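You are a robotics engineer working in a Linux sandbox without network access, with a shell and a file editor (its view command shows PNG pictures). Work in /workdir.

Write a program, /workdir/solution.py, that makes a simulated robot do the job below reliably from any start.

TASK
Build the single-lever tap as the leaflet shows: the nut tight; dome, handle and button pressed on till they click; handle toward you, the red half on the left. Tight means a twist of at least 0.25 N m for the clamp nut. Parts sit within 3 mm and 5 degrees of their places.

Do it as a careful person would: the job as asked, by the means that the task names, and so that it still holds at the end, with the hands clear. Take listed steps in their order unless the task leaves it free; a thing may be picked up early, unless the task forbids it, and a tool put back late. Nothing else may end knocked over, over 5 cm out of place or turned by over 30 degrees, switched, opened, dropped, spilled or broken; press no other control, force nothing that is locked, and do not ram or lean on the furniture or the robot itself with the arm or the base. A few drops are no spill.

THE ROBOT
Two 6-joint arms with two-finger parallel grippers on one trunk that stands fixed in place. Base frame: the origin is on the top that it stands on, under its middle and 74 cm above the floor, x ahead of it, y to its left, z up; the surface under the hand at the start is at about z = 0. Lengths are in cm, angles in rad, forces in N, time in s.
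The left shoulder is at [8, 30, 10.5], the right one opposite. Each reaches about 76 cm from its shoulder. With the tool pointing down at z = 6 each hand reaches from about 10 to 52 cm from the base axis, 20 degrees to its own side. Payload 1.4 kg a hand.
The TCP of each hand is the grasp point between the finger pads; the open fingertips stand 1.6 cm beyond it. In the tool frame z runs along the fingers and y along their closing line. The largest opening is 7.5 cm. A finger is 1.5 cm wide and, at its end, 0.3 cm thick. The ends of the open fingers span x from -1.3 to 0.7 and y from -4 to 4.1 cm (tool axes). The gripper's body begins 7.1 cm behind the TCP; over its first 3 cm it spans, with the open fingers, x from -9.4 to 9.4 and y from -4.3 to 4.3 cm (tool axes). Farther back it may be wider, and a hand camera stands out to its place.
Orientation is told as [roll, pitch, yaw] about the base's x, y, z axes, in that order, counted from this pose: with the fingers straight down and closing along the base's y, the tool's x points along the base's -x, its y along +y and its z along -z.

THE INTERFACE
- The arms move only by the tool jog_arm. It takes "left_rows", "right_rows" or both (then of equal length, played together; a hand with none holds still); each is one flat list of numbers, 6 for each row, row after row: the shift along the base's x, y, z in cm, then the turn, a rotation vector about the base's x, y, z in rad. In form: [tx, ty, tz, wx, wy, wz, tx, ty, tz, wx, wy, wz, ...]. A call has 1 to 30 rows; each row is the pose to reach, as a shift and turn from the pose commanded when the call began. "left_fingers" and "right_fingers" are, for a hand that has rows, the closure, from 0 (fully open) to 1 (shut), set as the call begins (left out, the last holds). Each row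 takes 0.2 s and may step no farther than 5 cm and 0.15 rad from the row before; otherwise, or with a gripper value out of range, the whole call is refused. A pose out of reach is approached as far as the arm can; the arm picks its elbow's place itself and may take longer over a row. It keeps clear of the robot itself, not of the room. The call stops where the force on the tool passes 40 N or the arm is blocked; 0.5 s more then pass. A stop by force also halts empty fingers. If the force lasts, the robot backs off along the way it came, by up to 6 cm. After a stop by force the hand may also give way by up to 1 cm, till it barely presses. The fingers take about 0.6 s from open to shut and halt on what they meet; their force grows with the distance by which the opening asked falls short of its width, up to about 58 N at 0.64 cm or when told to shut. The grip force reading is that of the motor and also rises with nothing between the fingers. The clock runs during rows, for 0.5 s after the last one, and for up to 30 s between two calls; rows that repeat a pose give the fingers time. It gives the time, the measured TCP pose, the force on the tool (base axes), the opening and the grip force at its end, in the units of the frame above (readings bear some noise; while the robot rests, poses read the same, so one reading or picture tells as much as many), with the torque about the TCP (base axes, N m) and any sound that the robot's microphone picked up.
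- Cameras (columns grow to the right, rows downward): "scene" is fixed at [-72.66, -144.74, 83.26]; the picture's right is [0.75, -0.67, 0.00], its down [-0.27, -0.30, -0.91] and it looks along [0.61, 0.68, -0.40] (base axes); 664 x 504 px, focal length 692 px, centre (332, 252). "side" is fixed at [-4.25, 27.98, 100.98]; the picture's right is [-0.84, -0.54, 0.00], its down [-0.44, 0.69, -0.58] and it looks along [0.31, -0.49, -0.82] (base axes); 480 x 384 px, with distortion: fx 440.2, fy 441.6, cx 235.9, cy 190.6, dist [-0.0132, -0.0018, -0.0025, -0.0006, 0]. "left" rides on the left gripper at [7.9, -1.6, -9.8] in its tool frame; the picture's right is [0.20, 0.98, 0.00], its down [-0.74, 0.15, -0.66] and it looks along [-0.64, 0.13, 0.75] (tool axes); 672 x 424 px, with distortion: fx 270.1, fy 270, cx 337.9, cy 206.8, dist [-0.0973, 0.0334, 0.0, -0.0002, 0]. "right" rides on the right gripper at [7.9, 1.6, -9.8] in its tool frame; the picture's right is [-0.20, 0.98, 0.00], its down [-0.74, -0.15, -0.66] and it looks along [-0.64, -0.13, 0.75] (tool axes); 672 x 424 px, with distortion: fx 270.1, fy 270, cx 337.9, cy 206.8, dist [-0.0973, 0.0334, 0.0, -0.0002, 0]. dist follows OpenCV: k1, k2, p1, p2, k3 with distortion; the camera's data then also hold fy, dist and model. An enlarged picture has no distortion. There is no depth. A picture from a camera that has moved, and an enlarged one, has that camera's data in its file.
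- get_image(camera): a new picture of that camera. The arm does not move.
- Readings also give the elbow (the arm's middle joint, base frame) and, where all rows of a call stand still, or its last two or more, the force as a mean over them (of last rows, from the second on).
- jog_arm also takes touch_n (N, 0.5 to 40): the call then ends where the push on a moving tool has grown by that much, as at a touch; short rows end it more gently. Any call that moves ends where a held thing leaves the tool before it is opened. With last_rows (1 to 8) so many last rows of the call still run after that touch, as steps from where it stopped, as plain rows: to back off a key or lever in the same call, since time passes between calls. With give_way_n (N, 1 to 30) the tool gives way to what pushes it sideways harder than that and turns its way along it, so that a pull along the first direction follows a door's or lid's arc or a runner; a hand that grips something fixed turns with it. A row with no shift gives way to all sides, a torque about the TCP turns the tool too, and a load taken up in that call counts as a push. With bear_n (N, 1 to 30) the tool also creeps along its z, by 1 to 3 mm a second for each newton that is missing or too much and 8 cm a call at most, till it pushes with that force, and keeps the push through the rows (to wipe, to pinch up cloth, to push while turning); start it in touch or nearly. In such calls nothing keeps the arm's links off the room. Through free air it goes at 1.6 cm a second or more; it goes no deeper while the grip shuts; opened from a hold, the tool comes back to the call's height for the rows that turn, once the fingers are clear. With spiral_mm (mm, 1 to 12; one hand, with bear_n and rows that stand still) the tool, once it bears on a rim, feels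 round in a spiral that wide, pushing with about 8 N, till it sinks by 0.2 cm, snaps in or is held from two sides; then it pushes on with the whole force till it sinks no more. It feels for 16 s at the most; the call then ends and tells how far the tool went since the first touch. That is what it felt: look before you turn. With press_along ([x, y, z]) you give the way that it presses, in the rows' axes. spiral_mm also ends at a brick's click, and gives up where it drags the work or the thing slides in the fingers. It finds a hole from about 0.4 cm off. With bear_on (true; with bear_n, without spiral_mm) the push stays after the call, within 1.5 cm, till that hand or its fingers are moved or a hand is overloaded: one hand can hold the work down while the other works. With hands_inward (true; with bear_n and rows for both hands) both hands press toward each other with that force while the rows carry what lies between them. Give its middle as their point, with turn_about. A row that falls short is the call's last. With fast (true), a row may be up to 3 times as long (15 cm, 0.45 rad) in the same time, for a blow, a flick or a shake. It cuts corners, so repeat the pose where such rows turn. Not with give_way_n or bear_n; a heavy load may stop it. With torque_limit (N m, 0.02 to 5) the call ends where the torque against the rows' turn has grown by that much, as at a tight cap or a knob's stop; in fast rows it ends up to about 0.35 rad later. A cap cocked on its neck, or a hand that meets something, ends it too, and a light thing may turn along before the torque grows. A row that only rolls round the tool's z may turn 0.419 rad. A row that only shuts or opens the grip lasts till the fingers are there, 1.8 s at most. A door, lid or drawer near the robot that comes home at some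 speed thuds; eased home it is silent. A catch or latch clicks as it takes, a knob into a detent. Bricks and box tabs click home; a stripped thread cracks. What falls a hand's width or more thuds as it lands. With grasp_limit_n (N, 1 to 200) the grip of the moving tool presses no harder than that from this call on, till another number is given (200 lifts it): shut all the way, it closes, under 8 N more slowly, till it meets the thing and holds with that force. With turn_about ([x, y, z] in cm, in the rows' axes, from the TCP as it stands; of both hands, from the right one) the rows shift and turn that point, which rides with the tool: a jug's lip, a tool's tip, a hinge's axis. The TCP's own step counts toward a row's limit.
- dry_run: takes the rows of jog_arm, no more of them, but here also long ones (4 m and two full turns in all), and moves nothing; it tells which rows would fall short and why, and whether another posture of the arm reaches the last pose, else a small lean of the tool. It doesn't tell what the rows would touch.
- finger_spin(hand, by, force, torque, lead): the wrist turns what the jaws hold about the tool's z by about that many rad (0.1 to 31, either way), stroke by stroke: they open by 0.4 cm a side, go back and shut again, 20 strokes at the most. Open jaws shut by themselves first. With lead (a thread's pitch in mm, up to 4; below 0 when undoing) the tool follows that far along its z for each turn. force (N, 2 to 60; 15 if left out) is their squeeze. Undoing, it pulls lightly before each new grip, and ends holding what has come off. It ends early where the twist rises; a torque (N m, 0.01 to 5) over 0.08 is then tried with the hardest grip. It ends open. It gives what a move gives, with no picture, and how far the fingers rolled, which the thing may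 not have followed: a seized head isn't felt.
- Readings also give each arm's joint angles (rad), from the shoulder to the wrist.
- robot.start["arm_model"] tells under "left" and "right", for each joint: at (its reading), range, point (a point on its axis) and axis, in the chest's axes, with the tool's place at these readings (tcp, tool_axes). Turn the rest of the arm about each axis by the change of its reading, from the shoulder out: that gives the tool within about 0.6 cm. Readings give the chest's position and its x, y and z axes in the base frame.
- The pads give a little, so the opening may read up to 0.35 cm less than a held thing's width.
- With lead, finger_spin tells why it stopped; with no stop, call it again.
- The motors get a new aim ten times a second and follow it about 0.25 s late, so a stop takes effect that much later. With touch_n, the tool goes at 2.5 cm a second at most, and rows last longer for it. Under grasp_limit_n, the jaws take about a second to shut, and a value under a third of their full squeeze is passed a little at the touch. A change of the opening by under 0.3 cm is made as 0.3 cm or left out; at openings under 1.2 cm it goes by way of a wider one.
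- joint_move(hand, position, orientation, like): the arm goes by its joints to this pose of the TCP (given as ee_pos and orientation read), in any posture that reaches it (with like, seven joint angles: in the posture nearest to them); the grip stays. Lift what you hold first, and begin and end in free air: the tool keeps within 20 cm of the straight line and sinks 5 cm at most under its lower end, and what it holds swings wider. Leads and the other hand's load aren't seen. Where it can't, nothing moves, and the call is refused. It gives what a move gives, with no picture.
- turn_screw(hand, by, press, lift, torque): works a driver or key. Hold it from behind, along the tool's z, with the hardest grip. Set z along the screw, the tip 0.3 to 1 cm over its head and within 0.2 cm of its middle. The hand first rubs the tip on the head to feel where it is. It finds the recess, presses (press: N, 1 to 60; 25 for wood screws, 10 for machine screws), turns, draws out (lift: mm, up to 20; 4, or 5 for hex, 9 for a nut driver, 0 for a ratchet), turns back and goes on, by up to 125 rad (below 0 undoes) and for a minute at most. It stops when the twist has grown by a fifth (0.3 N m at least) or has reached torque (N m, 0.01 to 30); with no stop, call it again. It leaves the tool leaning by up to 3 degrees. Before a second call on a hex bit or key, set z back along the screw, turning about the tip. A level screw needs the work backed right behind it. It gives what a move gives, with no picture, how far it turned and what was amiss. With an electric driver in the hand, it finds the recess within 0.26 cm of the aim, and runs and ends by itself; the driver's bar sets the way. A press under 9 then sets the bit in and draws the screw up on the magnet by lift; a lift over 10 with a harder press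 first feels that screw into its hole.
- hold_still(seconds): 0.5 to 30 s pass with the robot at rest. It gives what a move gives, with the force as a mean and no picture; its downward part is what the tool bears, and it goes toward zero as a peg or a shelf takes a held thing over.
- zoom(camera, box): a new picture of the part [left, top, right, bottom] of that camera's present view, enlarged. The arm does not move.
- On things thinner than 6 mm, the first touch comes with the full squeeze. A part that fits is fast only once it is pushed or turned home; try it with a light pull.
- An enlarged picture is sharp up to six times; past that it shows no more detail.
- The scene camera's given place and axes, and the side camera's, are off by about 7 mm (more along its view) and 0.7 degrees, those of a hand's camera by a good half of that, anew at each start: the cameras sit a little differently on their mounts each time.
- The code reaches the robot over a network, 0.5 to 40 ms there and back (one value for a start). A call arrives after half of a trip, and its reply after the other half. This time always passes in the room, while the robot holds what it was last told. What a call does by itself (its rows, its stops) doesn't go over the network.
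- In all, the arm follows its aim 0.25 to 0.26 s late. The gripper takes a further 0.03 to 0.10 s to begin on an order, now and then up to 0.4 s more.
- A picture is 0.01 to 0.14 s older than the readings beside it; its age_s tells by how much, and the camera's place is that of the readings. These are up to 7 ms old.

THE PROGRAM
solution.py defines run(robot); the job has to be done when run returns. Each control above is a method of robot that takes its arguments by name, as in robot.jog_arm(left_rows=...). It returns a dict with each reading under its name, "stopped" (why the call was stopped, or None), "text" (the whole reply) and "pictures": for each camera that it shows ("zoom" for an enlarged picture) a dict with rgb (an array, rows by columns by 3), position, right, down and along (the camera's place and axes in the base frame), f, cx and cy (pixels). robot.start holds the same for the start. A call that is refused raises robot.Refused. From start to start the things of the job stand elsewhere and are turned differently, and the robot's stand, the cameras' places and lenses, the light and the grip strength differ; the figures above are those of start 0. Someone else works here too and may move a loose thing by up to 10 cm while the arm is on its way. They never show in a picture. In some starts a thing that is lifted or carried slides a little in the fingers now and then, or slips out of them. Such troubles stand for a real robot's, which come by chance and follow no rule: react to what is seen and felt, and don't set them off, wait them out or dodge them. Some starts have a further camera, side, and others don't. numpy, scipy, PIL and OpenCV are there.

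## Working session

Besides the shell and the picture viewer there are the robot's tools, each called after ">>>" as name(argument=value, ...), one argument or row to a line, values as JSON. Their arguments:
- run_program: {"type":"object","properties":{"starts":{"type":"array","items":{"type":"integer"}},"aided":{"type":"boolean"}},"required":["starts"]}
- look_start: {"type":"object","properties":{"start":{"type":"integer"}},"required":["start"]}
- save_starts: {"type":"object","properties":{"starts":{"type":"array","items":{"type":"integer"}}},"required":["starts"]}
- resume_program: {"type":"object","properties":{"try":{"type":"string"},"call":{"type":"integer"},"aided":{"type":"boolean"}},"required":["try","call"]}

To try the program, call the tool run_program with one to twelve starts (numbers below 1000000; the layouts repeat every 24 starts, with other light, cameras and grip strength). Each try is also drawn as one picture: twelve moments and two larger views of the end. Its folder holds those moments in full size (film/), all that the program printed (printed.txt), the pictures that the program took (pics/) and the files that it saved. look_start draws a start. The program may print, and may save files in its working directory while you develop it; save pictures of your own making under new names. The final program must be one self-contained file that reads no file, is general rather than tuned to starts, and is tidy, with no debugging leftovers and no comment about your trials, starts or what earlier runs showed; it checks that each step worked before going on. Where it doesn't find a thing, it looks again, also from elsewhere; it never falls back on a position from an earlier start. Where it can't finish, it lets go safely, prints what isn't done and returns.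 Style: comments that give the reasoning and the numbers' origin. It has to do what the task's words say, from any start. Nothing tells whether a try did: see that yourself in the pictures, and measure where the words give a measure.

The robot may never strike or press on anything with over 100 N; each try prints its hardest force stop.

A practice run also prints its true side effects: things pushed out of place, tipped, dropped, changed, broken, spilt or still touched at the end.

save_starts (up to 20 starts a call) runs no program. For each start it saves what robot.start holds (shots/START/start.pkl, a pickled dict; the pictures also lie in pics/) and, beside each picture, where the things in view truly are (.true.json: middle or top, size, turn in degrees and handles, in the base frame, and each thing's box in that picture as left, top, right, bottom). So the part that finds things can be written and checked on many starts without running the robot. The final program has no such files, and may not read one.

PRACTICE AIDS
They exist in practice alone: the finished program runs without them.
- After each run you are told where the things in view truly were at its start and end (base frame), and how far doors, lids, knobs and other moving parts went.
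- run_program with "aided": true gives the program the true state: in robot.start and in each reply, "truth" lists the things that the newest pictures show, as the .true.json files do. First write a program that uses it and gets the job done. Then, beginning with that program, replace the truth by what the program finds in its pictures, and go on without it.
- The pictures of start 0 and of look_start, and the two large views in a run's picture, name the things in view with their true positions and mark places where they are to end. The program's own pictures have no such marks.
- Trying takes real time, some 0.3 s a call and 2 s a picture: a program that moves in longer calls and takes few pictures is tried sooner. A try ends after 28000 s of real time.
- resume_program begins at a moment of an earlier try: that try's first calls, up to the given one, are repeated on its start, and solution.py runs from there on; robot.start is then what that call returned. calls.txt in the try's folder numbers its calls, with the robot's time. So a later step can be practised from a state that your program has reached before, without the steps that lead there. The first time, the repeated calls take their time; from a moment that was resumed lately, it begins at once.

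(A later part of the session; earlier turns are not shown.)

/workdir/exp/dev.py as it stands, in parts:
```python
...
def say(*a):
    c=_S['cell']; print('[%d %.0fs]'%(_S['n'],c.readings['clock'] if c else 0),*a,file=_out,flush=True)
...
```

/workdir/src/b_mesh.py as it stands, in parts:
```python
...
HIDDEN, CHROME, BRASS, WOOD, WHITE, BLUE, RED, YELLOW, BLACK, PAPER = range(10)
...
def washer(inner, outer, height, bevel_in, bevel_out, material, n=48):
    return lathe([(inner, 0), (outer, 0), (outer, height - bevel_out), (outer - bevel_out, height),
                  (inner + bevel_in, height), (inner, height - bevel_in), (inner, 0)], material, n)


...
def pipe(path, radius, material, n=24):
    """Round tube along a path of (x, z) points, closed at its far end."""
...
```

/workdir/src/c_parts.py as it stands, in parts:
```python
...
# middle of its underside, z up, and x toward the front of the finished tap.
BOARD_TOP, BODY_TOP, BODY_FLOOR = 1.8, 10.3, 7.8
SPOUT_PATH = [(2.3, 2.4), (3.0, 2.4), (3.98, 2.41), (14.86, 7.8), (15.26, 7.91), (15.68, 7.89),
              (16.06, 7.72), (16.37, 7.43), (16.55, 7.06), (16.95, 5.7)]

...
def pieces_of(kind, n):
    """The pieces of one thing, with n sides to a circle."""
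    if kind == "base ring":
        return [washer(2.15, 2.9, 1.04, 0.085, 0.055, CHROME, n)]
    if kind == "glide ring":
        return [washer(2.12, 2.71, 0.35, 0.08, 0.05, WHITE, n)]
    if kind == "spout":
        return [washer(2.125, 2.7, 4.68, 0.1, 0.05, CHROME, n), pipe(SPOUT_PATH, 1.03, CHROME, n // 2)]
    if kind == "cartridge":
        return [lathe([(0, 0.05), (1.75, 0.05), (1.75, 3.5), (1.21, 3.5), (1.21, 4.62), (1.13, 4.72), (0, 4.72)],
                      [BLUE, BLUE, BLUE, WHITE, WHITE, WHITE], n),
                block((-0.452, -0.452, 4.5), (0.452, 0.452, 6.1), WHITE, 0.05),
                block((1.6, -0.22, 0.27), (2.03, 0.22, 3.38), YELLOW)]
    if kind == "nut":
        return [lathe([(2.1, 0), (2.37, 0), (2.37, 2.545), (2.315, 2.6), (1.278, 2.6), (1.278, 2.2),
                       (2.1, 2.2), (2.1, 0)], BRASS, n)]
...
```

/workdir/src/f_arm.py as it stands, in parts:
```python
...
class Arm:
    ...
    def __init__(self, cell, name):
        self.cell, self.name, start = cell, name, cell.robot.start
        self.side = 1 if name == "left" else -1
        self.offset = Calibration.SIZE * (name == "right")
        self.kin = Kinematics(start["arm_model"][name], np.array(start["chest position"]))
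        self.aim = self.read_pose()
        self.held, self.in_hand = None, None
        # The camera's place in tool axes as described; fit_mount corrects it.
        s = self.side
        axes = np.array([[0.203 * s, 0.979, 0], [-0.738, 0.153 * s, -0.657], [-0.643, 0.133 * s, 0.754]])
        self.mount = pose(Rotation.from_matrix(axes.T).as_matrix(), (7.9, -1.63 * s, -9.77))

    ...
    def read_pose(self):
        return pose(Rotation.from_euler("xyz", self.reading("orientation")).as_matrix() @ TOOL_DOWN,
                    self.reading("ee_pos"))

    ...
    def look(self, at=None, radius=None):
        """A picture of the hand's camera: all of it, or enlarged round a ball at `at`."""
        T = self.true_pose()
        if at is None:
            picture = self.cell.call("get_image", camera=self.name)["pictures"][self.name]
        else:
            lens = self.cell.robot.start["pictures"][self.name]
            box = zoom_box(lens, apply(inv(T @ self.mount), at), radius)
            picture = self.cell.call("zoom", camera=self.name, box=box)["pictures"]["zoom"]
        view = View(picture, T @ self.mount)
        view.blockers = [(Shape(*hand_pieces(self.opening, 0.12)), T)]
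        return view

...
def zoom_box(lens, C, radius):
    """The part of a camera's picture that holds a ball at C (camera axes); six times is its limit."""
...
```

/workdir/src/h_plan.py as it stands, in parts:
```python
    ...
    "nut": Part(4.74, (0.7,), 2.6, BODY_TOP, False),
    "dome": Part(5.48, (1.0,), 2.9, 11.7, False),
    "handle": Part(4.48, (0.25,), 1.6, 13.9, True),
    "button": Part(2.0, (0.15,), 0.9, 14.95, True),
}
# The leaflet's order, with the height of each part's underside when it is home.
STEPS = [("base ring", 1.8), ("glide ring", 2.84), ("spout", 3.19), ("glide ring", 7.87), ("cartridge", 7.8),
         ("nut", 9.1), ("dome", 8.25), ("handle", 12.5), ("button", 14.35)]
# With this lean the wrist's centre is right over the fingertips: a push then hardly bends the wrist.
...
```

```bash
cd /workdir; cat runs/010_start9/out.txt | cut -c1-220 | head -330; ls runs/010_start9 | head -100
```

```text
[4 9s]    fit tap score 0.94 n 511 surprise 2 [-0.13 -0.51 -0.2   0.07 -0.8   3.99] o1
[4 9s] tap [36.   19.4   2.44]
[6 12s]    fit tap score 0.94 n 538 surprise 6 [-0.26  0.35 -0.04  0.78  0.45 -0.14] o2
[6 12s] tap [35.92 19.4   2.42]
[8 17s]    fit tap score 0.90 n 557 surprise 5 [ 0.35  0.1  -0.01  0.33 -0.89 -0.02] o3
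[8 17s] tap [35.87 19.29  2.41]
[9 19s] plan base ring left 1.19 lean 0.36 (array([0.41, 0.54, 1.56, 0.72, 1.74, 0.46]), np.float64(0.8131141341740102))
[11 22s]    fit basering score 0.91 n 785 surprise 4 [-0.69 -0.58  0.01 -0.61 -0.06  2.84] o4
[13 28s] at grasp [-0.05  0.05  0.04  0.09  0.03 -0.05]
[14 30s] opening 5.66 59.1 [-0.05  0.05  0.03  0.04 -0.09 -0.13]
[16 31s]    fit basering score 0.97 n 536 surprise 0 [-0.07  0.01  0.08 -0.39  0.01 -0.04] o5
[16 31s]    TRUE base ring [46.5, 13.2, 4.8] yaw -161.0 tilt 1 [4.2, 5.4]
[16 31s] opening 5.66
[18 34s]    fit basering score 0.93 n 526 surprise 0 [ 0.01 -0.   -0.01 -0.04 -0.03 -0.18] o6
[18 34s]    fit tap score 0.92 n 590 surprise 4 [-0.15 -0.08  0.02 -0.49  0.3   0.13] o7
[18 34s] align 10.8 [ 0.03  0.01  1.12  0.53 -0.48 -0.25]
[22 42s]    fit basering score 0.94 n 526 surprise 0 [ 0.    0.    0.    0.01 -0.05 -0.07] o8
[22 42s]    fit tap score 0.99 n 454 surprise 1 [-0.07 -0.02  0.01  0.03  0.05  0.07] o9
[22 42s] align 10.8 [ 0.02  0.07  0.    0.07 -0.17  0.02]
[26 50s]    fit basering score 0.96 n 527 surprise 0 [ 0.    0.    0.   -0.01 -0.01 -0.03] o10
[26 50s]    fit tap score 0.98 n 457 surprise 1 [-0.04 -0.08  0.02 -0.17  0.06  0.01] o11
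[26 50s] align 10.8 [ 0.05  0.02 -0.01 -0.12 -0.07 -0.1 ]
[26 50s] before z 10.79 [-0.02 -0.04  0.    0.04  0.13 -0.1 ] W [-0. -0. -0.  0.  0.  0.] F [0.9, -0.5, -0.1] op 5.66
[27 53s] engaged? z 10.41 [-0.18 -0.03  0.   -0.32  0.96  0.18] W [-0.54  0.49 -4.54 -0.2  -0.43 -0.03] F [0.7, -0.6, 2.8] op 5.66
[28 53s]    fit basering score 0.97 n 527 surprise 0 [-0.   -0.   -0.    0.02  0.06  0.05] o12
[28 53s]    fit tap score 0.98 n 436 surprise 1 [-0.04 -0.   -0.02 -0.05  0.09  0.02] o13
[28 53s] seen z 10.43 [-0.2  -0.04  0.   -0.38  0.93  0.21] W [-0.54  0.49 -4.54 -0.2  -0.43 -0.03] F [0.7, -0.6, 2.8] op 5.66
[29 55s] down z 9.58 [-0.03  0.02  0.   -0.11 -0.19 -0.12] W [-2.89  1.89 -2.95 -0.52 -0.91 -0.01] F [0.5, -0.1, -0.1] op 5.66
[30 57s] down z 8.77 [-0.01  0.03  0.   -0.11 -0.08  0.18] W [-1.55  1.58 -2.4  -0.41 -0.57 -0.07] F [0.3, -0.5, 0.0] op 5.66
[31 59s] down z 7.95 [-0.01  0.07 -0.   -0.18 -0.12  0.11] W [-1.01  1.95 -2.12 -0.47 -0.43 -0.09] F [0.8, -0.3, 0.9] op 5.66
[32 61s] down z 7.06 [-0.03  0.1   0.   -0.01 -0.18 -0.03] W [-1.69  1.97 -1.86 -0.46 -0.58 -0.05] F [-2.3, 0.5, -0.7] op 5.66
[33 63s] down z 6.18 [ 0.01  0.06 -0.   -0.05  0.16  0.18] W [ 1.85  0.08 -0.13  0.02  0.41 -0.07] F [-0.5, 0.2, -0.3] op 5.66
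[34 65s] down z 5.29 [ 0.01  0.06  0.   -0.12 -0.1   0.07] W [-0.15  1.26 -1.13 -0.29 -0.15 -0.07] F [0.6, -0.7, -0.7] op 5.66
[35 67s] down z 4.46 [ 0.02  0.01  0.   -0.   -0.06  0.09] W [-1.06  0.6  -1.82 -0.2  -0.41 -0.02] F [-0.2, -1.3, -0.3] op 5.66
[36 69s] down z 3.67 [ 0.01  0.11  0.   -0.03  0.05 -0.13] W [ 0.92  0.57 -1.5  -0.14  0.06 -0.03] F [0.4, -0.3, -1.0] op 5.66
[37 71s] down z 3.07 [ 0.06  0.1   0.   -0.08 -0.15  0.08] W [ 0.47  1.09 -1.57 -0.26 -0.06 -0.08] F [2.2, -2.1, -0.9] op 5.66
[38 73s] down z 2.96 [ 0.05  0.07  0.   -0.09 -0.09 -0.03] W [ 1.16  0.45 -0.38 -0.09  0.22 -0.04] F [-0.5, 0.5, -1.1] op 5.66
[40 74s]    fit basering score 0.66 n 526 surprise 0 [-0.01  0.   -0.    0.03  0.07  0.04] o14
[40 74s]    fit tap score 0.86 n 524 surprise 2 [-0.09 -0.04  0.03 -0.13  0.17  0.12] o15
[40 74s] end z 2.94 [ 0.02  0.02  0.   -0.26 -0.13 -0.11] W [ 1.78  0.51  0.2  -0.07  0.41 -0.06] F [0.2, -0.6, -0.4] op 5.66
[40 74s]    TRUE base ring [36.5, 19.4, 3.4] yaw 165.0 tilt 0 [2.8, 4.0]
[43 78s]    fit tap score 0.90 n 570 surprise 1 [-0.01 -0.08 -0.01 -0.07 -0.02 -0.07] o16
[43 78s]    TRUE base ring [36.5, 19.4, 2.4] yaw 165.0 tilt 0 [1.8, 2.9]
[43 78s] plan glide ring left 1.41 lean 0.36 (array([-0.59,  0.44,  1.67,  0.68,  1.57, -0.01]), np.float64(0.8607453242137524))
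[45 82s]    fit glidering score 0.87 n 788 surprise 11 [-0.97  0.19  0.23  0.5   0.21  0.96] o17
[48 91s] at grasp [-0.01 -0.04 -0.02  0.19 -0.04  0.03]
[49 92s] opening 5.37 59.0 [ 0.09 -0.09 -0.04  0.28  0.04 -0.04]
[51 94s]    fit glidering score 0.89 n 554 surprise 8 [ 0.06 -0.17  0.06  0.49  0.31 -0.05] o18
[51 94s]    TRUE glide ring [41.0, 53.3, 6.4] yaw -13.0 tilt 0 [6.2, 6.6]
[51 94s]    TRUE glide ring [39.2, 44.1, 1.8] yaw -12.0 tilt 0 [1.6, 2.0]
[51 94s] opening 5.37
[53 98s]    fit glidering score 0.95 n 552 surprise 0 [ 0.   -0.   -0.   -0.01 -0.03 -0.08] o19
[53 98s]    fit tap score 0.91 n 655 surprise 2 [-0.06 -0.1   0.04 -0.13  0.08 -0.04] o20
[53 98s] align 10.8 [ 0.08  0.01  1.05  0.1  -0.43 -0.07]
[57 106s]    fit glidering score 0.93 n 550 surprise 0 [-0.   -0.    0.01 -0.    0.04 -0.03] o21
[57 106s]    fit tap score 0.95 n 506 surprise 1 [-0.03 -0.08 -0.01 -0.2   0.    0.01] o22
[57 106s] align 10.8 [ 0.09  0.06 -0.02  0.14  0.    0.05]
[61 114s]    fit glidering score 0.94 n 550 surprise 0 [-0.   -0.    0.   -0.    0.01  0.  ] o23
[61 114s]    fit tap score 0.96 n 502 surprise 1 [ 0.02  0.05  0.03  0.03 -0.01  0.05] o24
[61 114s] align 10.8 [ 0.02 -0.09 -0.05  0.1  -0.14  0.04]
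[65 122s]    fit glidering score 0.94 n 550 surprise 0 [ 0.    0.    0.    0.02 -0.01 -0.07] o25
[65 122s]    fit tap score 0.95 n 508 surprise 1 [ 0.    0.04  0.   -0.05  0.07  0.06] o26
[65 122s] align 10.8 [-0.01  0.02  0.02  0.04  0.02 -0.11]
[65 122s] before z 10.82 [ 0.01 -0.01  0.   -0.01 -0.04 -0.11] W [-0. -0. -0.  0.  0.  0.] F [-0.1, 0.8, 0.5] op 5.37
[66 125s] engaged? z 10.48 [-0.1   0.04  0.   -0.49  1.14  0.02] W [ 3.87 -0.38 -2.61  0.09  0.72 -0.05] F [-1.3, 0.8, 3.9] op 5.37
[67 125s]    fit glidering score 0.92 n 552 surprise 0 [ 0.   -0.   -0.    0.02  0.18 -0.05] o27
[67 125s]    fit tap score 0.96 n 442 surprise 2 [-0.03 -0.07 -0.04 -0.1  -0.01  0.04] o28
[67 125s] seen z 10.51 [-0.09 -0.01  0.   -0.45  0.92 -0.06] W [ 3.87 -0.38 -2.61  0.09  0.72 -0.05] F [-1.3, 0.8, 3.9] op 5.37
[68 127s] down z 10.51 [-0.07  0.05  0.   -0.46  0.98 -0.05] W [ 0.76  0.65 -6.29 -0.27 -0.34 -0.06] F [0.5, 0.5, 5.4] op 5.37
[69 129s] push 4 z 9.78 [ 0.23  0.19  0.    0.45 -1.18 -0.04] W [ 0.59  0.88  0.18 -0.08  0.37 -0.04] F [1.1, 0.8, 1.0] op 5.37
[70 131s] push 8 z 8.46 [ 0.27  0.23  0.    0.87 -1.73  0.09] W [-0.17  0.93 -0.28  0.02  0.47 -0.04] F [1.7, -0.5, 0.4] op 5.37
[71 133s] push 12 z 6.54 [ 0.44  0.3   0.    1.22 -2.39  0.15] W [-0.6   0.88 -0.48  0.13  0.65 -0.03] F [2.1, -0.7, 0.5] op 5.37
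[73 134s]    fit glidering score 0.65 n 551 surprise 0 [-0.02  0.    0.06  0.03 -0.89  0.06] o29
[73 134s]    fit tap score 0.89 n 813 surprise 1 [ 0.03 -0.01  0.04 -0.11 -0.03 -0.07] o30
[73 134s] end z 6.36 [ 0.13  0.12  0.   -0.42 -0.02  0.29] W [-1.88  1.24 -0.04 -0.27 -0.51 -0.06] F [1.4, -0.6, 0.2] op 5.37
[73 134s]    TRUE glide ring [36.5, 19.4, 6.3] yaw -60.0 tilt 1 [6.1, 6.6]
[73 134s]    TRUE glide ring [39.2, 44.1, 1.8] yaw -12.0 tilt 0 [1.6, 2.0]
[76 138s]    fit tap score 0.87 n 674 surprise 0 [-0.01 -0.03  0.01 -0.06  0.02  0.  ] o31
[76 138s]    TRUE glide ring [36.5, 19.5, 3.1] yaw -59.0 tilt 0 [2.9, 3.3]
[76 138s]    TRUE glide ring [39.2, 44.1, 1.8] yaw -12.0 tilt 0 [1.6, 2.0]
[76 138s] plan spout left 1.5 lean 0.48 (array([ 0.01,  0.69,  1.19,  1.11,  1.1 , -1.22]), np.float64(0.42360413031890043))
[78 142s]    fit spout score 0.92 n 371 surprise 1 [-0.52  0.3  -0.07 -0.22  0.76  0.92] o32
[84 158s] at grasp [ 0.06  0.02 -0.03 -0.02 -0.08  0.12]
[85 160s] opening 5.48 58.7 [ 0.04  0.03 -0.03 -0.02 -0.08  0.12]
[87 162s]    fit spout score 0.92 n 434 surprise 1 [-0.01 -0.05 -0.16  1.33  0.94  1.41] o33
[87 162s]    TRUE tap spout [55.3, 32.0, 10.0] yaw 152.0 tilt 2 [5.1, 14.9]
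[87 162s] opening 5.48
[89 166s]    fit spout score 0.89 n 375 surprise 1 [-0.01  0.02  0.05  0.29  0.16  1.57] o34
[89 166s]    fit tap score 0.90 n 490 surprise 6 [ 0.08  0.09  0.09 -0.21 -0.02  0.19] o35
[89 166s] align 10.8 [-0.47 -0.01  0.53  0.19  1.18  1.71]
[93 174s]    fit spout score 0.92 n 478 surprise 1 [ 0.08  0.01 -0.06  0.52 -0.4  -0.05] o36
[93 174s]    fit tap score 0.90 n 392 surprise 2 [ 0.03 -0.09  0.05 -0.19 -0.04 -0.03] o37
[93 174s] align 10.8 [ 0.05  0.15 -0.09  0.69 -0.29  0.18]
[97 182s]    fit spout score 0.91 n 473 surprise 0 [ 0.    0.    0.01  0.02 -0.11 -0.02] o38
[97 182s]    fit tap score 0.90 n 413 surprise 1 [ 0.    0.04  0.02 -0.03  0.03  0.04] o39
[97 182s] align 10.8 [ 0.04  0.01 -0.01 -0.01 -0.19  0.08]
[97 182s] before z 10.79 [-0.02 -0.04  0.   -0.12  0.14  0.08] W [-0. -0. -0.  0. -0.  0.] F [0.5, 0.0, -2.4] op 5.48
[98 185s] engaged? z 10.47 [-0.14 -0.08  0.   -0.34  0.83  0.11] W [-1.22  0.87 -5.81 -0.3  -0.89 -0.12] F [-0.7, 0.2, 0.5] op 5.48
[99 185s]    fit spout score 0.89 n 517 surprise 0 [-0.    0.    0.   -0.01 -0.02 -0.05] o40
[99 185s]    fit tap score 0.94 n 338 surprise 0 [-0.01  0.01 -0.01  0.01 -0.02  0.04] o41
[99 185s] seen z 10.48 [-0.15 -0.09  0.   -0.33  0.85  0.03] W [-1.22  0.87 -5.81 -0.3  -0.89 -0.12] F [-0.7, 0.2, 0.5] op 5.48
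[100 187s] down z 10.50 [-0.23 -0.06  0.   -0.55  1.28 -0.28] W [ 0.26  0.24 -6.28 -0.18 -0.59 -0.02] F [0.2, -0.4, 4.1] op 5.48
[101 190s] push 4 z 9.82 [ 0.27  0.24  0.    0.74 -1.11 -0.21] W [-0.04  0.11 -0.42  0.08  0.28  0.04] F [2.4, -0.9, -1.7] op 5.48
[102 192s] push 8 z 8.50 [ 0.35  0.32  0.    1.18 -1.82 -0.34] W [-1.11  0.12 -0.77  0.16  0.44  0.1 ] F [4.3, -1.7, -2.3] op 5.48
[103 194s] push 12 z 6.65 [ 0.48  0.44  0.    1.78 -2.35 -0.21] W [-2.62  0.08 -1.9   0.27  0.4   0.11] F [3.4, -1.1, -1.7] op 5.48
[105 195s]    fit spout score 0.82 n 670 surprise 1 [ 0.14 -0.02 -0.04 -0.26 -1.52  0.46] o42
[105 195s]    fit tap score 0.86 n 630 surprise 1 [-0.   -0.05  0.07 -0.03  0.07  0.01] o43
[105 195s] end z 6.61 [ 0.05  0.11  0.   -0.37  0.84  0.3 ] W [-2.92  1.64 -3.3  -0.38 -1.14 -0.12] F [1.2, -0.6, -2.0] op 5.48
[105 195s]    TRUE tap spout [31.3, 25.1, 10.8] yaw -138.0 tilt 2 [6.0, 15.7]
[108 198s]    fit tap score 0.73 n 603 surprise 4 [ 0.02 -0.03  0.04  0.03  0.21 -0.25] o44
[108 198s]    TRUE tap spout [31.3, 25.1, 7.7] yaw -138.0 tilt 2 [2.8, 12.5]
[108 198s] plan glide ring left 1.42 lean 0.36 (array([-0.42,  0.22,  1.96,  0.6 ,  1.53, -0.1 ]), np.float64(0.9359827719639415))
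[110 202s]    fit glidering score 0.87 n 821 surprise 6 [-0.48 -0.38  0.14  0.4   0.16  0.57] o45
[115 216s] at grasp [ 0.04  0.01  0.08  0.1  -0.    0.26]
[116 217s] opening 5.22 59.1 [ 0.06 -0.02  0.1   0.11  0.    0.15]
[118 219s]    fit glidering score 0.84 n 552 surprise 2 [-0.04 -0.1   0.06  0.46  0.17 -0.03] o46
[118 219s]    TRUE glide ring [36.5, 19.5, 3.1] yaw -59.0 tilt 0 [2.9, 3.3]
[118 219s]    TRUE glide ring [39.1, 44.1, 6.4] yaw -12.0 tilt 0 [6.2, 6.6]
[118 219s] opening 5.22
[120 222s]    fit glidering score 0.96 n 549 surprise 0 [ 0.01 -0.   -0.   -0.03 -0.04  0.14] o47
[120 222s]    fit tap score 0.69 n 790 surprise 1 [-0.02 -0.08 -0.03 -0.12  0.02 -0.  ] o48
[120 222s] align 10.8 [-0.01  0.13  1.21 -0.17 -0.47 -0.2 ]
[124 230s]    fit glidering score 0.96 n 546 surprise 0 [-0.    0.   -0.    0.02  0.04 -0.02] o49
[124 230s]    fit tap score 0.72 n 630 surprise 3 [ 0.06  0.03 -0.03  0.01  0.17  0.05] o50
[124 230s] align 10.8 [-0.05 -0.08  0.    0.07 -0.22 -0.07]
[128 238s]    fit glidering score 0.95 n 545 surprise 0 [ 0.   -0.    0.   -0.01 -0.01 -0.  ] o51
[128 238s]    fit tap score 0.72 n 624 surprise 2 [ 0.05 -0.02 -0.04 -0.05  0.1   0.05] o52
[128 238s] align 10.8 [-0.1   0.05 -0.02  0.12 -0.09  0.01]
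[132 246s]    fit glidering score 0.95 n 546 surprise 0 [-0.   -0.   -0.   -0.01  0.03  0.06] o53
[132 246s]    fit tap score 0.72 n 640 surprise 2 [ 0.01 -0.03 -0.03  0.04  0.15  0.01] o54
[132 246s] align 10.8 [-0.   -0.01  0.01  0.04 -0.17  0.26]
[132 246s] before z 10.81 [-0.01  0.01  0.   -0.15  0.1   0.26] W [-0. -0. -0.  0.  0.  0.] F [-1.6, 1.4, -0.8] op 5.22
[133 249s] engaged? z 10.51 [-0.07 -0.09  0.   -0.22  0.7  -0.12] W [-2.25 -0.14 -6.51 -0.18 -1.01  0.05] F [-0.9, -0.1, 3.9] op 5.22
[134 249s]    fit glidering score 0.97 n 544 surprise 0 [-0.   -0.    0.    0.02  0.02  0.01] o55
[134 249s]    fit tap score 0.73 n 586 surprise 3 [-0.02  0.03 -0.05 -0.01  0.17  0.03] o56
[134 249s] seen z 10.57 [-0.08 -0.06  0.   -0.34  0.78 -0.14] W [-2.25 -0.14 -6.51 -0.18 -1.01  0.05] F [-0.9, -0.1, 3.9] op 5.22
[135 252s] down z 10.51 [ 0.06 -0.02  0.   -0.2   0.61 -0.24] W [-1.54 -0.29 -7.37 -0.17 -0.95  0.07] F [0.6, 0.0, 5.7] op 5.22
[136 254s] push 4 z 10.47 [ 0.1   0.02  0.    0.41 -0.15 -0.13] W [-0.46 -1.12 -4.16  0.22 -0.13  0.09] F [0.8, 1.2, 5.0] op 5.22
[137 256s] push 8 z 10.42 [ 0.13  0.03  0.    0.36 -0.17  0.13] W [ 0.37 -1.13 -7.68  0.25  0.11  0.03] F [-0.3, 1.2, 7.6] op 5.22
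[138 258s] push 12 z 10.35 [ 0.16  0.08  0.    0.62 -0.15  0.05] W [  0.28  -1.67 -11.63   0.38   0.1    0.07] F [1.1, -0.4, 12.6] op 5.22
[140 259s]    fit glidering score 0.97 n 542 surprise 0 [-0.    0.   -0.    0.02  0.13  0.22] o57
[140 259s]    fit tap score 0.74 n 533 surprise 1 [ 0.04 -0.05 -0.02 -0.03  0.04  0.  ] o58
[140 259s] end z 10.52 [ 0.11  0.02  0.    0.35 -0.01  0.26] W [-1.3  -0.64 -1.76  0.09 -0.45  0.05] F [1.0, 0.7, 0.5] op 5.22
[140 259s]    TRUE glide ring [36.5, 19.5, 3.1] yaw -59.0 tilt 0 [2.9, 3.3]
[140 259s]    TRUE glide ring [36.7, 19.5, 10.5] yaw -45.0 tilt 1 [10.2, 10.7]
[143 262s]    fit tap score 0.72 n 653 surprise 0 [ 0.02 -0.   -0.    0.   -0.09 -0.05] o59
[143 262s]    TRUE glide ring [36.5, 19.5, 3.1] yaw -59.0 tilt 0 [2.9, 3.3]
[143 262s]    TRUE glide ring [41.5, 27.0, 1.2] yaw 175.0 tilt 158 [-0.4, 2.8]
[143 262s] plan cartridge left 4.25 lean -0.15 (array([ 0.52, -0.42,  2.52,  1.06,  1.72, -1.48]), np.float64(0.47858442217017827))
[145 267s]    fit cartridge score 0.75 n 403 surprise 1 [-0.22 -0.04  0.02 -0.37 -0.21  0.09] o60
[147 273s] at grasp [-0.03  0.01  0.04  0.04  0.17 -0.05]
[148 275s] opening 3.29 58.7 [-0.03  0.02  0.04  0.13  0.26  0.08]
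[150 276s]    fit cartridge score 0.82 n 359 surprise 1 [-0.09 -0.1   0.09 -0.54  0.09 -0.04] o61
[150 276s]    TRUE tap cartridge [22.3, 28.7, 7.7] yaw 20.0 tilt 0 [4.7, 10.7]
[150 276s] opening 3.29
[152 283s]    fit cartridge score 0.78 n 404 surprise 0 [ 0.    0.   -0.01  0.02 -0.03 -0.43] o62
[152 283s]    fit tap score 0.74 n 1343 surprise 4 [ 0.07  0.17 -0.09  0.29  0.05  0.18] o63
[152 283s] align 10.8 [-0.13  0.05  1.02  0.06 -0.38 -0.79]
[156 291s]    fit cartridge score 0.83 n 449 surprise 0 [ 0.   -0.01  0.03 -0.02  0.    0.28] o64
[156 291s]    fit tap score 0.73 n 1261 surprise 9 [-0.06 -0.11 -0.07  0.16  0.04 -0.25] o65
[156 291s] align 10.8 [ 0.12 -0.07  0.08 -0.04 -0.16  0.3 ]
[160 299s]    fit cartridge score 0.82 n 440 surprise 0 [ 0.   -0.    0.01  0.03 -0.01  0.01] o66
[160 299s]    fit tap score 0.75 n 1288 surprise 1 [-0.   -0.01 -0.03 -0.02 -0.05 -0.09] o67
[160 299s] align 10.8 [-0.05 -0.03  0.01 -0.07  0.03  0.03]
[164 307s]    fit cartridge score 0.83 n 442 surprise 0 [-0.    0.   -0.01 -0.02  0.   -0.11] o68
[164 307s]    fit tap score 0.76 n 1287 surprise 1 [ 0.04  0.03 -0.04  0.05 -0.02 -0.05] o69
[164 307s] align 10.8 [ 0.04 -0.02 -0.01  0.   -0.05 -0.2 ]
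[164 307s] before z 10.79 [-0.05 -0.02  0.   -0.04  0.04 -0.2 ] W [-0. -0. -0.  0. -0.  0.] F [0.6, 0.4, 0.5] op 3.29
[165 311s] engaged? z 9.75 [ 0.01 -0.02  0.    0.11 -0.13  0.08] W [-2.96 -0.04 -2.25 -0.17 -0.78  0.22] F [1.2, 0.2, 0.3] op 3.29
[166 311s]    fit cartridge score 0.80 n 433 surprise 0 [-0.01  0.    0.01  0.1   0.1   0.05] o70
[166 311s]    fit tap score 0.73 n 1302 surprise 1 [-0.04 -0.01  0.    0.02  0.03 -0.07] o71
[166 311s] seen z 9.76 [ 0.   -0.05  0.    0.1  -0.24  0.19] W [-2.96 -0.04 -2.25 -0.17 -0.78  0.22] F [1.2, 0.2, 0.3] op 3.29
[167 313s] down z 8.78 [ 0.08 -0.03  0.    0.07 -0.09  0.22] W [ 0.08 -0.7  -0.2   0.1  -0.01 -0.01] F [0.4, -0.1, -1.1] op 3.29
[168 315s] down z 7.89 [ 0.03 -0.02  0.   -0.02 -0.03  0.32] W [ 0.16 -0.05 -0.68 -0.04 -0.01 -0.06] F [0.6, 0.5, 0.6] op 3.29
[169 317s] push 4 z 7.81 [ 0.15 -0.04  0.   -0.04 -0.4   0.33] W [ 0.44 -0.07 -3.68 -0.    0.09 -0.08] F [0.4, -0.3, 3.4] op 3.29
[170 319s] push 8 z 7.76 [ 0.25 -0.04  0.   -0.14 -0.62  0.3 ] W [ 0.58  0.01 -8.09 -0.07  0.09 -0.09] F [0.9, 0.5, 7.1] op 3.29
[171 322s] push 12 z 7.66 [ 0.3  -0.06  0.   -0.22 -0.7   0.18] W [  0.59  -0.14 -11.92  -0.04   0.11  -0.07] F [0.8, -0.7, 11.7] op 3.29
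[173 322s]    fit cartridge score 0.75 n 409 surprise 0 [ 0.02 -0.04 -0.05 -0.84 -0.26  0.26] o72
[173 322s]    fit tap score 0.71 n 1307 surprise 1 [ 0.01  0.01 -0.05 -0.01 -0.06 -0.02] o73
[173 322s] end z 7.87 [0.03 0.   0.   0.46 1.01 0.59] W [ 2.46 -1.31  0.09  0.27  0.56 -0.18] F [0.8, 0.1, 0.6] op 3.29
[173 322s]    TRUE tap cartridge [36.3, 19.6, 11.0] yaw -134.0 tilt 1 [8.0, 14.1]
[176 326s]    fit tap score 0.85 n 689 surprise 0 [ 0.01 -0.01  0.02 -0.08 -0.08 -0.04] o74
[176 326s]    TRUE tap cartridge [36.3, 19.6, 11.0] yaw -134.0 tilt 0 [8.0, 14.0]
cal.pkl
calls.txt
film
film.png
o001.pkl
o001_004_tap.jpg
o002.pkl
o002_006_tap.jpg
o003.pkl
o003_008_tap.jpg
o004.pkl
o004_011_basering.jpg
o005.pkl
o005_016_basering.jpg
o006.pkl
o006_018_basering.jpg
o007.pkl
o007_018_tap.jpg
o008.pkl
o008_022_basering.jpg
o009.pkl
o009_022_tap.jpg
o010.pkl
o010_026_basering.jpg
o011.pkl
o011_026_tap.jpg
o012.pkl
o012_028_basering.jpg
o013.pkl
o013_028_tap.jpg
o014.pkl
o014_040_basering.jpg
o015.pkl
o015_040_tap.jpg
o016.pkl
o016_043_tap.jpg
o017.pkl
o017_045_glidering.jpg
o018.pkl
o018_051_glidering.jpg
o019.pkl
o019_053_glidering.jpg
o020.pkl
o020_053_tap.jpg
o021.pkl
o021_057_glidering.jpg
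o022.pkl
o022_057_tap.jpg
o023.pkl
o023_061_glidering.jpg
o024.pkl
o024_061_tap.jpg
o025.pkl
o025_065_glidering.jpg
o026.pkl
o026_065_tap.jpg
o027.pkl
o027_067_glidering.jpg
o028.pkl
o028_067_tap.jpg
o029.pkl
o029_073_glidering.jpg
o030.pkl
o030_073_tap.jpg
o031.pkl
o031_076_tap.jpg
o032.pkl
o032_078_spout.jpg
o033.pkl
o033_087_spout.jpg
o034.pkl
o034_089_spout.jpg
o035.pkl
o035_089_tap.jpg
o036.pkl
o036_093_spout.jpg
o037.pkl
o037_093_tap.jpg
o038.pkl
o038_097_spout.jpg
o039.pkl
o039_097_tap.jpg
o040.pkl
o040_099_spout.jpg
o041.pkl
o041_099_tap.jpg
o042.pkl
o042_105_spout.jpg
o043.pkl
o043_105_tap.jpg
o044.pkl
o044_108_tap.jpg
o045.pkl
o045_110_glidering.jpg
o046.pkl
o046_118_glidering.jpg
o047.pkl
o047_120_glidering.jpg
o048.pkl
o048_120_tap.jpg
```

View /workdir/runs/010_start9/film.png

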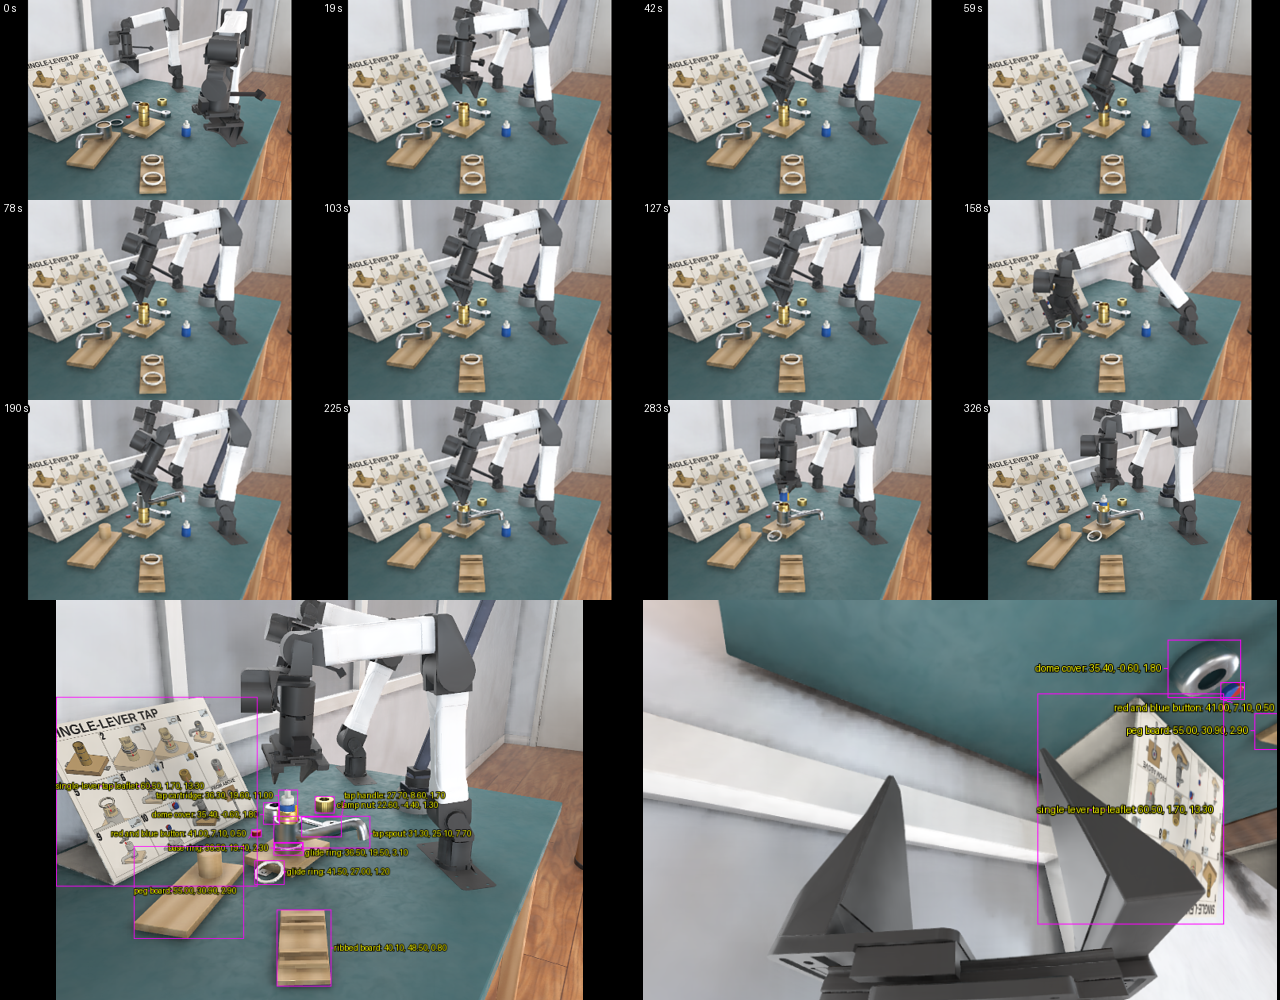

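```bash
cd /workdir; ls pics start0/pics runs/005_start0 runs/005_start0/pics | head -80; cat tools/shapes0.py; head -c 1500 shots/9/pics/000_scene.true.json
```

```text
pics:

runs/005_start0:
calls.txt
film
film.png
log.pkl
pics
printed.txt
solution.py

runs/005_start0/pics:
000_left.json
000_left.png
000_right.json
000_right.png
000_scene.json
000_scene.png
000_side.json
000_side.png
003_right.json
003_right.png
005_right.json
005_right.png
007_right.json
007_right.png
010_right.json
010_right.png
012_right.json
012_right.png
015_right.json
015_right.png
017_right.json
017_right.png
021_right.json
021_right.png
024_right.json
024_right.png
027_right.json
027_right.png
032_right.json
032_right.png
036_right.json
036_right.png
039_right.json
039_right.png
041_right.json
041_right.png
043_right.json
043_right.png

start0/pics:
000_left.json
000_left.png
000_right.json
000_right.png
000_scene.json
000_scene.png
000_side.json
000_side.png
def round_corner(r,z,ra,rb,n=5):
    return [(r-ra+ra*math.cos(a),z-rb+rb*math.sin(a)) for a in np.linspace(0,math.pi/2,n)]
def mk_ring(p,n=48): return Shape(washer(p['r'],p['R'],p['h'],p['bi'],p['bo'],CHROME,n))
def mk_glide(p,n=48): return Shape(washer(p['r'],p['R'],p['h'],p['bi'],p['bo'],WHITE,n))
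def mk_nut(p,n=48): return Shape(lathe([(2.1,0),(p['R'],0),(p['R'],p['h']-p['b']),(p['R']-p['b'],p['h']),(p['r'],p['h']),(p['r'],p['h']-p['t']),(2.1,p['h']-p['t']),(2.1,0)],BRASS,n))
def mk_dome(p,n=48): return Shape(lathe([(2.45,0),(p['R'],0)]+round_corner(p['R'],p['h'],p['a'],p['b'])+[(p['r'],p['h']),(p['r'],p['h']-p['t']),(2.45,p['h']-p['t']-.5),(2.45,0)],CHROME,n))
def mk_button(p,n=48):
    m=np.where(np.arange(n)<n//2,BLUE,RED)
    return Shape(lathe([(0,0),(p['R'],0),(p['R'],p['h']-p['b']),(p['R']-p['b'],p['h']),(0,p['h'])],np.tile(m,(4,1)),n))
def mk_cart(p,n=48):
    s=p['s']
    return Shape(lathe([(0,0),(p['R'],p['z0']),(p['R'],p['h']),(p['c'],p['h']),(p['c'],p['hc']),(0,p['hc'])],[BLUE,BLUE,BLUE,WHITE,WHITE],n),
      block((-s,-s,4.5),(s,s,p['H']),WHITE,.05),block((1.6,-p['w'],p['r0']),(p['ro'],p['w'],p['r1']),YELLOW))
def mk_handle(p,n=48):
    return Shape(lathe([(0,0),(p['R'],0)]+round_corner(p['R'],p['h'],p['a'],p['a'],4)+[(p['pr'],p['h']),(p['pr'],p['ph']-p['pb']),(p['pr']-p['pb'],p['ph']),(0,p['ph'])],CHROME,n),
      moved(block((1.5,-p['w'],-p['t']),(p['L'],p['w'],p['t']),CHROME,.1),pose(rot([0,-p['ang'],0]),(0,0,p['z']))))
def mk_spout(p,n=48):
    a=p['ang']; d=np.array([math.cos(a),math.sin(a)]); k=np.array([p['x0'],p['z0']]); e=k+d*p['L']; rb=p['rb']; c=e+rb*np.array([d[1],-d[0]])
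    arc=[c+rb*np.array([-math.sin(t),math.cos(t)]) for t in np.linspace(a,-p['ea'],6)]
    end=arc[-1]+p['E']*np.array([math.cos(p['ea']),-math.sin(p['ea'])])
    return Shape(washer(p['r'],p['R'],p['h'],p['bi'],p['bo'],CHROME,n),pipe([k-(.9,0),k]+arc+[end],p['tr'],CHROME,n//2))
def mk_tap(p,n=48):
    R=p['R'];h=p['h'];z=p['bz']
    prof=[(0,z-.5),(R,z-.5),(R,z),(R,p['o1']-p['ow']),(R+.01,p['o1']+p['ow']),(R,p['o2']-p['ow']),(R+.01,p['o2']+p['ow']),(R,h-p['bo']),(R-p['bo'],h),(p['r']+p['bi'],h),(p['r'],h-p['bi']),(p['r'],p['fl']),(0,p['fl'])]
    return Shape(lathe(prof,[HIDDEN,WOOD,BRASS,BLACK,BRASS,BLACK]+[BRASS]*6,n),block((p['x0'],-p['w'],0),(p['x1'],p['w'],z),WOOD,.1))
def mk_pegb(p,n=48):
    return Shape(block((-11,-4.5,0),(11,4.5,p['t']),WOOD),moved(lathe([(0,1),(p['R'],1),(p['R'],p['h']),(0,p['h'])],WOOD,n),flat_pose(p['x'],0)))
MK={'basering':(mk_ring,dict(r=2.17,R=2.85,h=1.1,bi=.08,bo=.06)),
'glidering':(mk_glide,dict(r=2.17,R=2.65,h=.4,bi=.06,bo=.05)),
'clampnut':(mk_nut,dict(R=2.37,h=2.6,b=.06,r=1.28,t=.4)),
'domecover':(mk_dome,dict(R=2.75,h=3.6,a=.9,b=.9,r=1.35,t=.4)),
'redandbluebutton':(mk_button,dict(R=1.,h=1.,b=.1)),
'tapcartridge':(mk_cart,dict(R=1.75,z0=.01,h=3.5,c=1.2,hc=4.8,s=.44,H=6.,w=.22,r0=.3,r1=3.4,ro=2.0)),
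'taphandle':(mk_handle,dict(R=2.2,h=1.9,a=.3,pr=.4,ph=2.5,pb=.08,w=.75,t=.3,L=8.6,ang=.2,z=1.2)),
'tapspout':(mk_spout,dict(r=2.13,R=2.7,h=4.68,bi=.1,bo=.05,ang=.46,x0=3.7,z0=2.35,L=12.2,rb=1.4,ea=1.22,E=1.6,tr=1.)),
'tap':(mk_tap,dict(R=2.08,h=10.25,bz=1.8,o1=3.92,o2=7.35,ow=.08,bo=.12,bi=.08,r=1.8,fl=7.2,x0=-5.5,x1=5.5,w=7.)),
}
def draw(view,bodies,im=None,col=(255,0,255),scale=1):
    im=cv2.resize(view.rgb,None,fx=scale,fy=scale,interpolation=cv2.INTER_CUBIC) if im is None else im
    for sh,T in bodies:
        e=view.edge_points(sh,T,3/scale)
        for (u,v),s in zip(e['uv'],e['strong']):
            u,v=int((u+.5)*scale),int((v+.5)*scale)
            if 0<=v<im.shape[0] and 0<=u<im.shape[1]: im[v,u]=col if s else (255,255,0)
    return im
{"time_s": 0.0, "things": [{"name": "base ring", "centre": [46.7, 13.2, 0.6], "size": [5.6, 5.6, 1.1], "yaw": -161.0, "tilt": 0, "foot_top_z": [0.0, 1.1], "box": [206, 301, 241, 322]}, {"name": "glide ring", "centre": [41.0, 53.4, 1.8], "size": [5.3, 5.3, 0.4], "yaw": -12.0, "tilt": 0, "foot_top_z": [1.6, 2.0], "box": [288, 433, 340, 467]}, {"name": "tap spout", "centre": [55.7, 31.9, 5.8], "size": [5.3, 20.5, 9.0], "yaw": 152.0, "tilt": 1, "foot_top_z": [1.1, 10.6], "box": [120, 305, 212, 374]}, {"name": "glide ring", "centre": [39.0, 44.6, 1.8], "size": [5.3, 5.3, 0.4], "yaw": -12.0, "tilt": 0, "foot_top_z": [1.6, 2.0], "box": [290, 389, 336, 417]}, {"name": "tap cartridge", "centre": [22.3, 28.7, 3.0], "size": [3.5, 3.7, 6.0], "yaw": 20.0, "tilt": 0, "foot_top_z": [0.0, 6.0], "box": [387, 303, 411, 346]}, {"name": "clamp nut", "centre": [22.6, -4.4, 1.3], "size": [4.7, 4.7, 2.6], "yaw": -67.0, "tilt": 0, "foot_top_z": [0.0, 2.6], "box": [326, 247, 350, 268]}, {"name": "dome cover", "centre": [35.4, -0.6, 1.8], "size": [5.4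, 5.4, 3.6], "yaw": 173.0, "tilt": 0, "foot_top_z": [0.0, 3.6], "box": [261, 255, 289, 282]}, {"name": "tap handle", "centre": [27.7, 8.6, 1.7], "size": [4.5, 10.7, 3.4], "yaw": 68.0, "tilt": 0, "foot_top_z": [0.0, 3.4], "box": [306, 273, 360, 298]}, {"name": "red and blue button", "centre": [41.0, 7.1, 0.5], "size": [2.0, 2.0, 1.0], "yaw": -89.0, "tilt": 0, "foot_top_z": [0.0, 1.0], "box": [246, 289, 258, 298]}, {"name": "ribbed board", "centre": [40.0, 
```

```bash
cd /workdir; head -8 runs/010_start9/calls.txt | cut -c1-200; tail -3 runs/010_start9/calls.txt | cut -c1-200
python - <<'E'
import re
p='/workdir/src/c_parts.py'; s=open(p).read()
s=s.replace("1.8, 10.3, 7.8","1.8, 10.3, 8.0")
s=s.replace("washer(2.15, 2.9, 1.04, 0.085, 0.055, CHROME, n)","washer(2.15, 2.9, 1.1, 0.085, 0.055, CHROME, n)")
s=s.replace("washer(2.12, 2.71, 0.35, 0.08, 0.05, WHITE, n)","washer(2.15, 2.75, 0.38, 0.08, 0.05, WHITE, n)")
s=s.replace("washer(2.125, 2.7, 4.68, 0.1, 0.05, CHROME, n)","washer(2.16, 2.75, 4.77, 0.1, 0.05, CHROME, n)")
s=s.replace("""SPOUT_PATH = [(2.3, 2.4), (3.0, 2.4), (3.98, 2.41), (14.86, 7.8), (15.26, 7.91), (15.68, 7.89),
              (16.06, 7.72), (16.37, 7.43), (16.55, 7.06), (16.95, 5.7)]""","""SPOUT_PATH = [(2.35, 2.44), (3.05, 2.44), (4.05, 2.45), (15.12, 7.94), (15.53, 8.05), (15.96, 8.03),
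              (16.35, 7.86), (16.66, 7.56), (16.85, 7.19), (17.25, 5.8)]""").replace("pipe(SPOUT_PATH, 1.03","pipe(SPOUT_PATH, 1.05")
open(p,'w').write(s)
p='/workdir/src/h_plan.py'; s=open(p).read()
s=s.replace('''STEPS = [("base ring", 1.8), ("glide ring", 2.84), ("spout", 3.19), ("glide ring", 7.87), ("cartridge", 7.8),
         ("nut", 9.1), ("dome", 8.25), ("handle", 12.5), ("button", 14.35)]''','''STEPS = [("base ring", 1.8), ("glide ring", 2.9), ("spout", 3.3), ("glide ring", 8.1), ("cartridge", 8.0),
         ("nut", 9.3), ("dome", 8.5), ("handle", 12.7), ("button", 14.6)]''')
s=s.replace("2.9, 11.7, False","2.9, 11.9, False").replace("1.6, 13.9, True","1.6, 14.0, True").replace("0.9, 14.95, True","0.9, 15.15, True")
open(p,'w').write(s)
p='/workdir/src/f_arm.py'; s=open(p).read()
s=s.replace('''        self.aim = self.read_pose()
        self.held, self.in_hand = None, None
''','''        self.lens = start["pictures"][name]
        self.aim = self.read_pose()
        self.held, self.in_hand = None, None
''').replace('''            lens = self.cell.robot.start["pictures"][self.name]
            box = zoom_box(lens,''','''            box = zoom_box(self.lens,''')
open(p,'w').write(s)
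E
cat >> exp/dev.py <<'E'
import io
class _P(pickle.Pickler):
    def persistent_id(self,o):
        if isinstance(o,type) and globals().get(o.__name__) is o: return ('cls',o.__name__)
        if o is _S.get('robot'): return ('robot',)
class _U(pickle.Unpickler):
    def persistent_load(self,p): return globals()[p[1]] if p[0]=='cls' else _S['robot']
def checkpoint(tag,state):
    with open('ck_%s.pkl'%tag,'wb') as f: _P(f).dump((state,_S['n'],_S['cell'].readings['clock']))
    say('CHECKPOINT',tag,'call',_S['n'])
def resumed(robot):
    """the state of the checkpoint named in /workdir/resume.txt, if this is a resumed try"""
    _S['robot']=robot
    if robot.start.get('clock',1)==0: return None
    state,_S['n'],clock=_U(open('/workdir/'+open('/workdir/resume.txt').read().strip(),'rb')).load()
    return state
E
```

```text
1 2.9 s jog_arm
2 5.7 s jog_arm
3 9.4 s jog_arm
4 9.5 s get_image
5 12.4 s jog_arm
6 12.4 s get_image
7 16.9 s jog_arm
8 16.9 s get_image
174 324.2 s jog_arm
175 326.0 s jog_arm
176 326.0 s get_image
```

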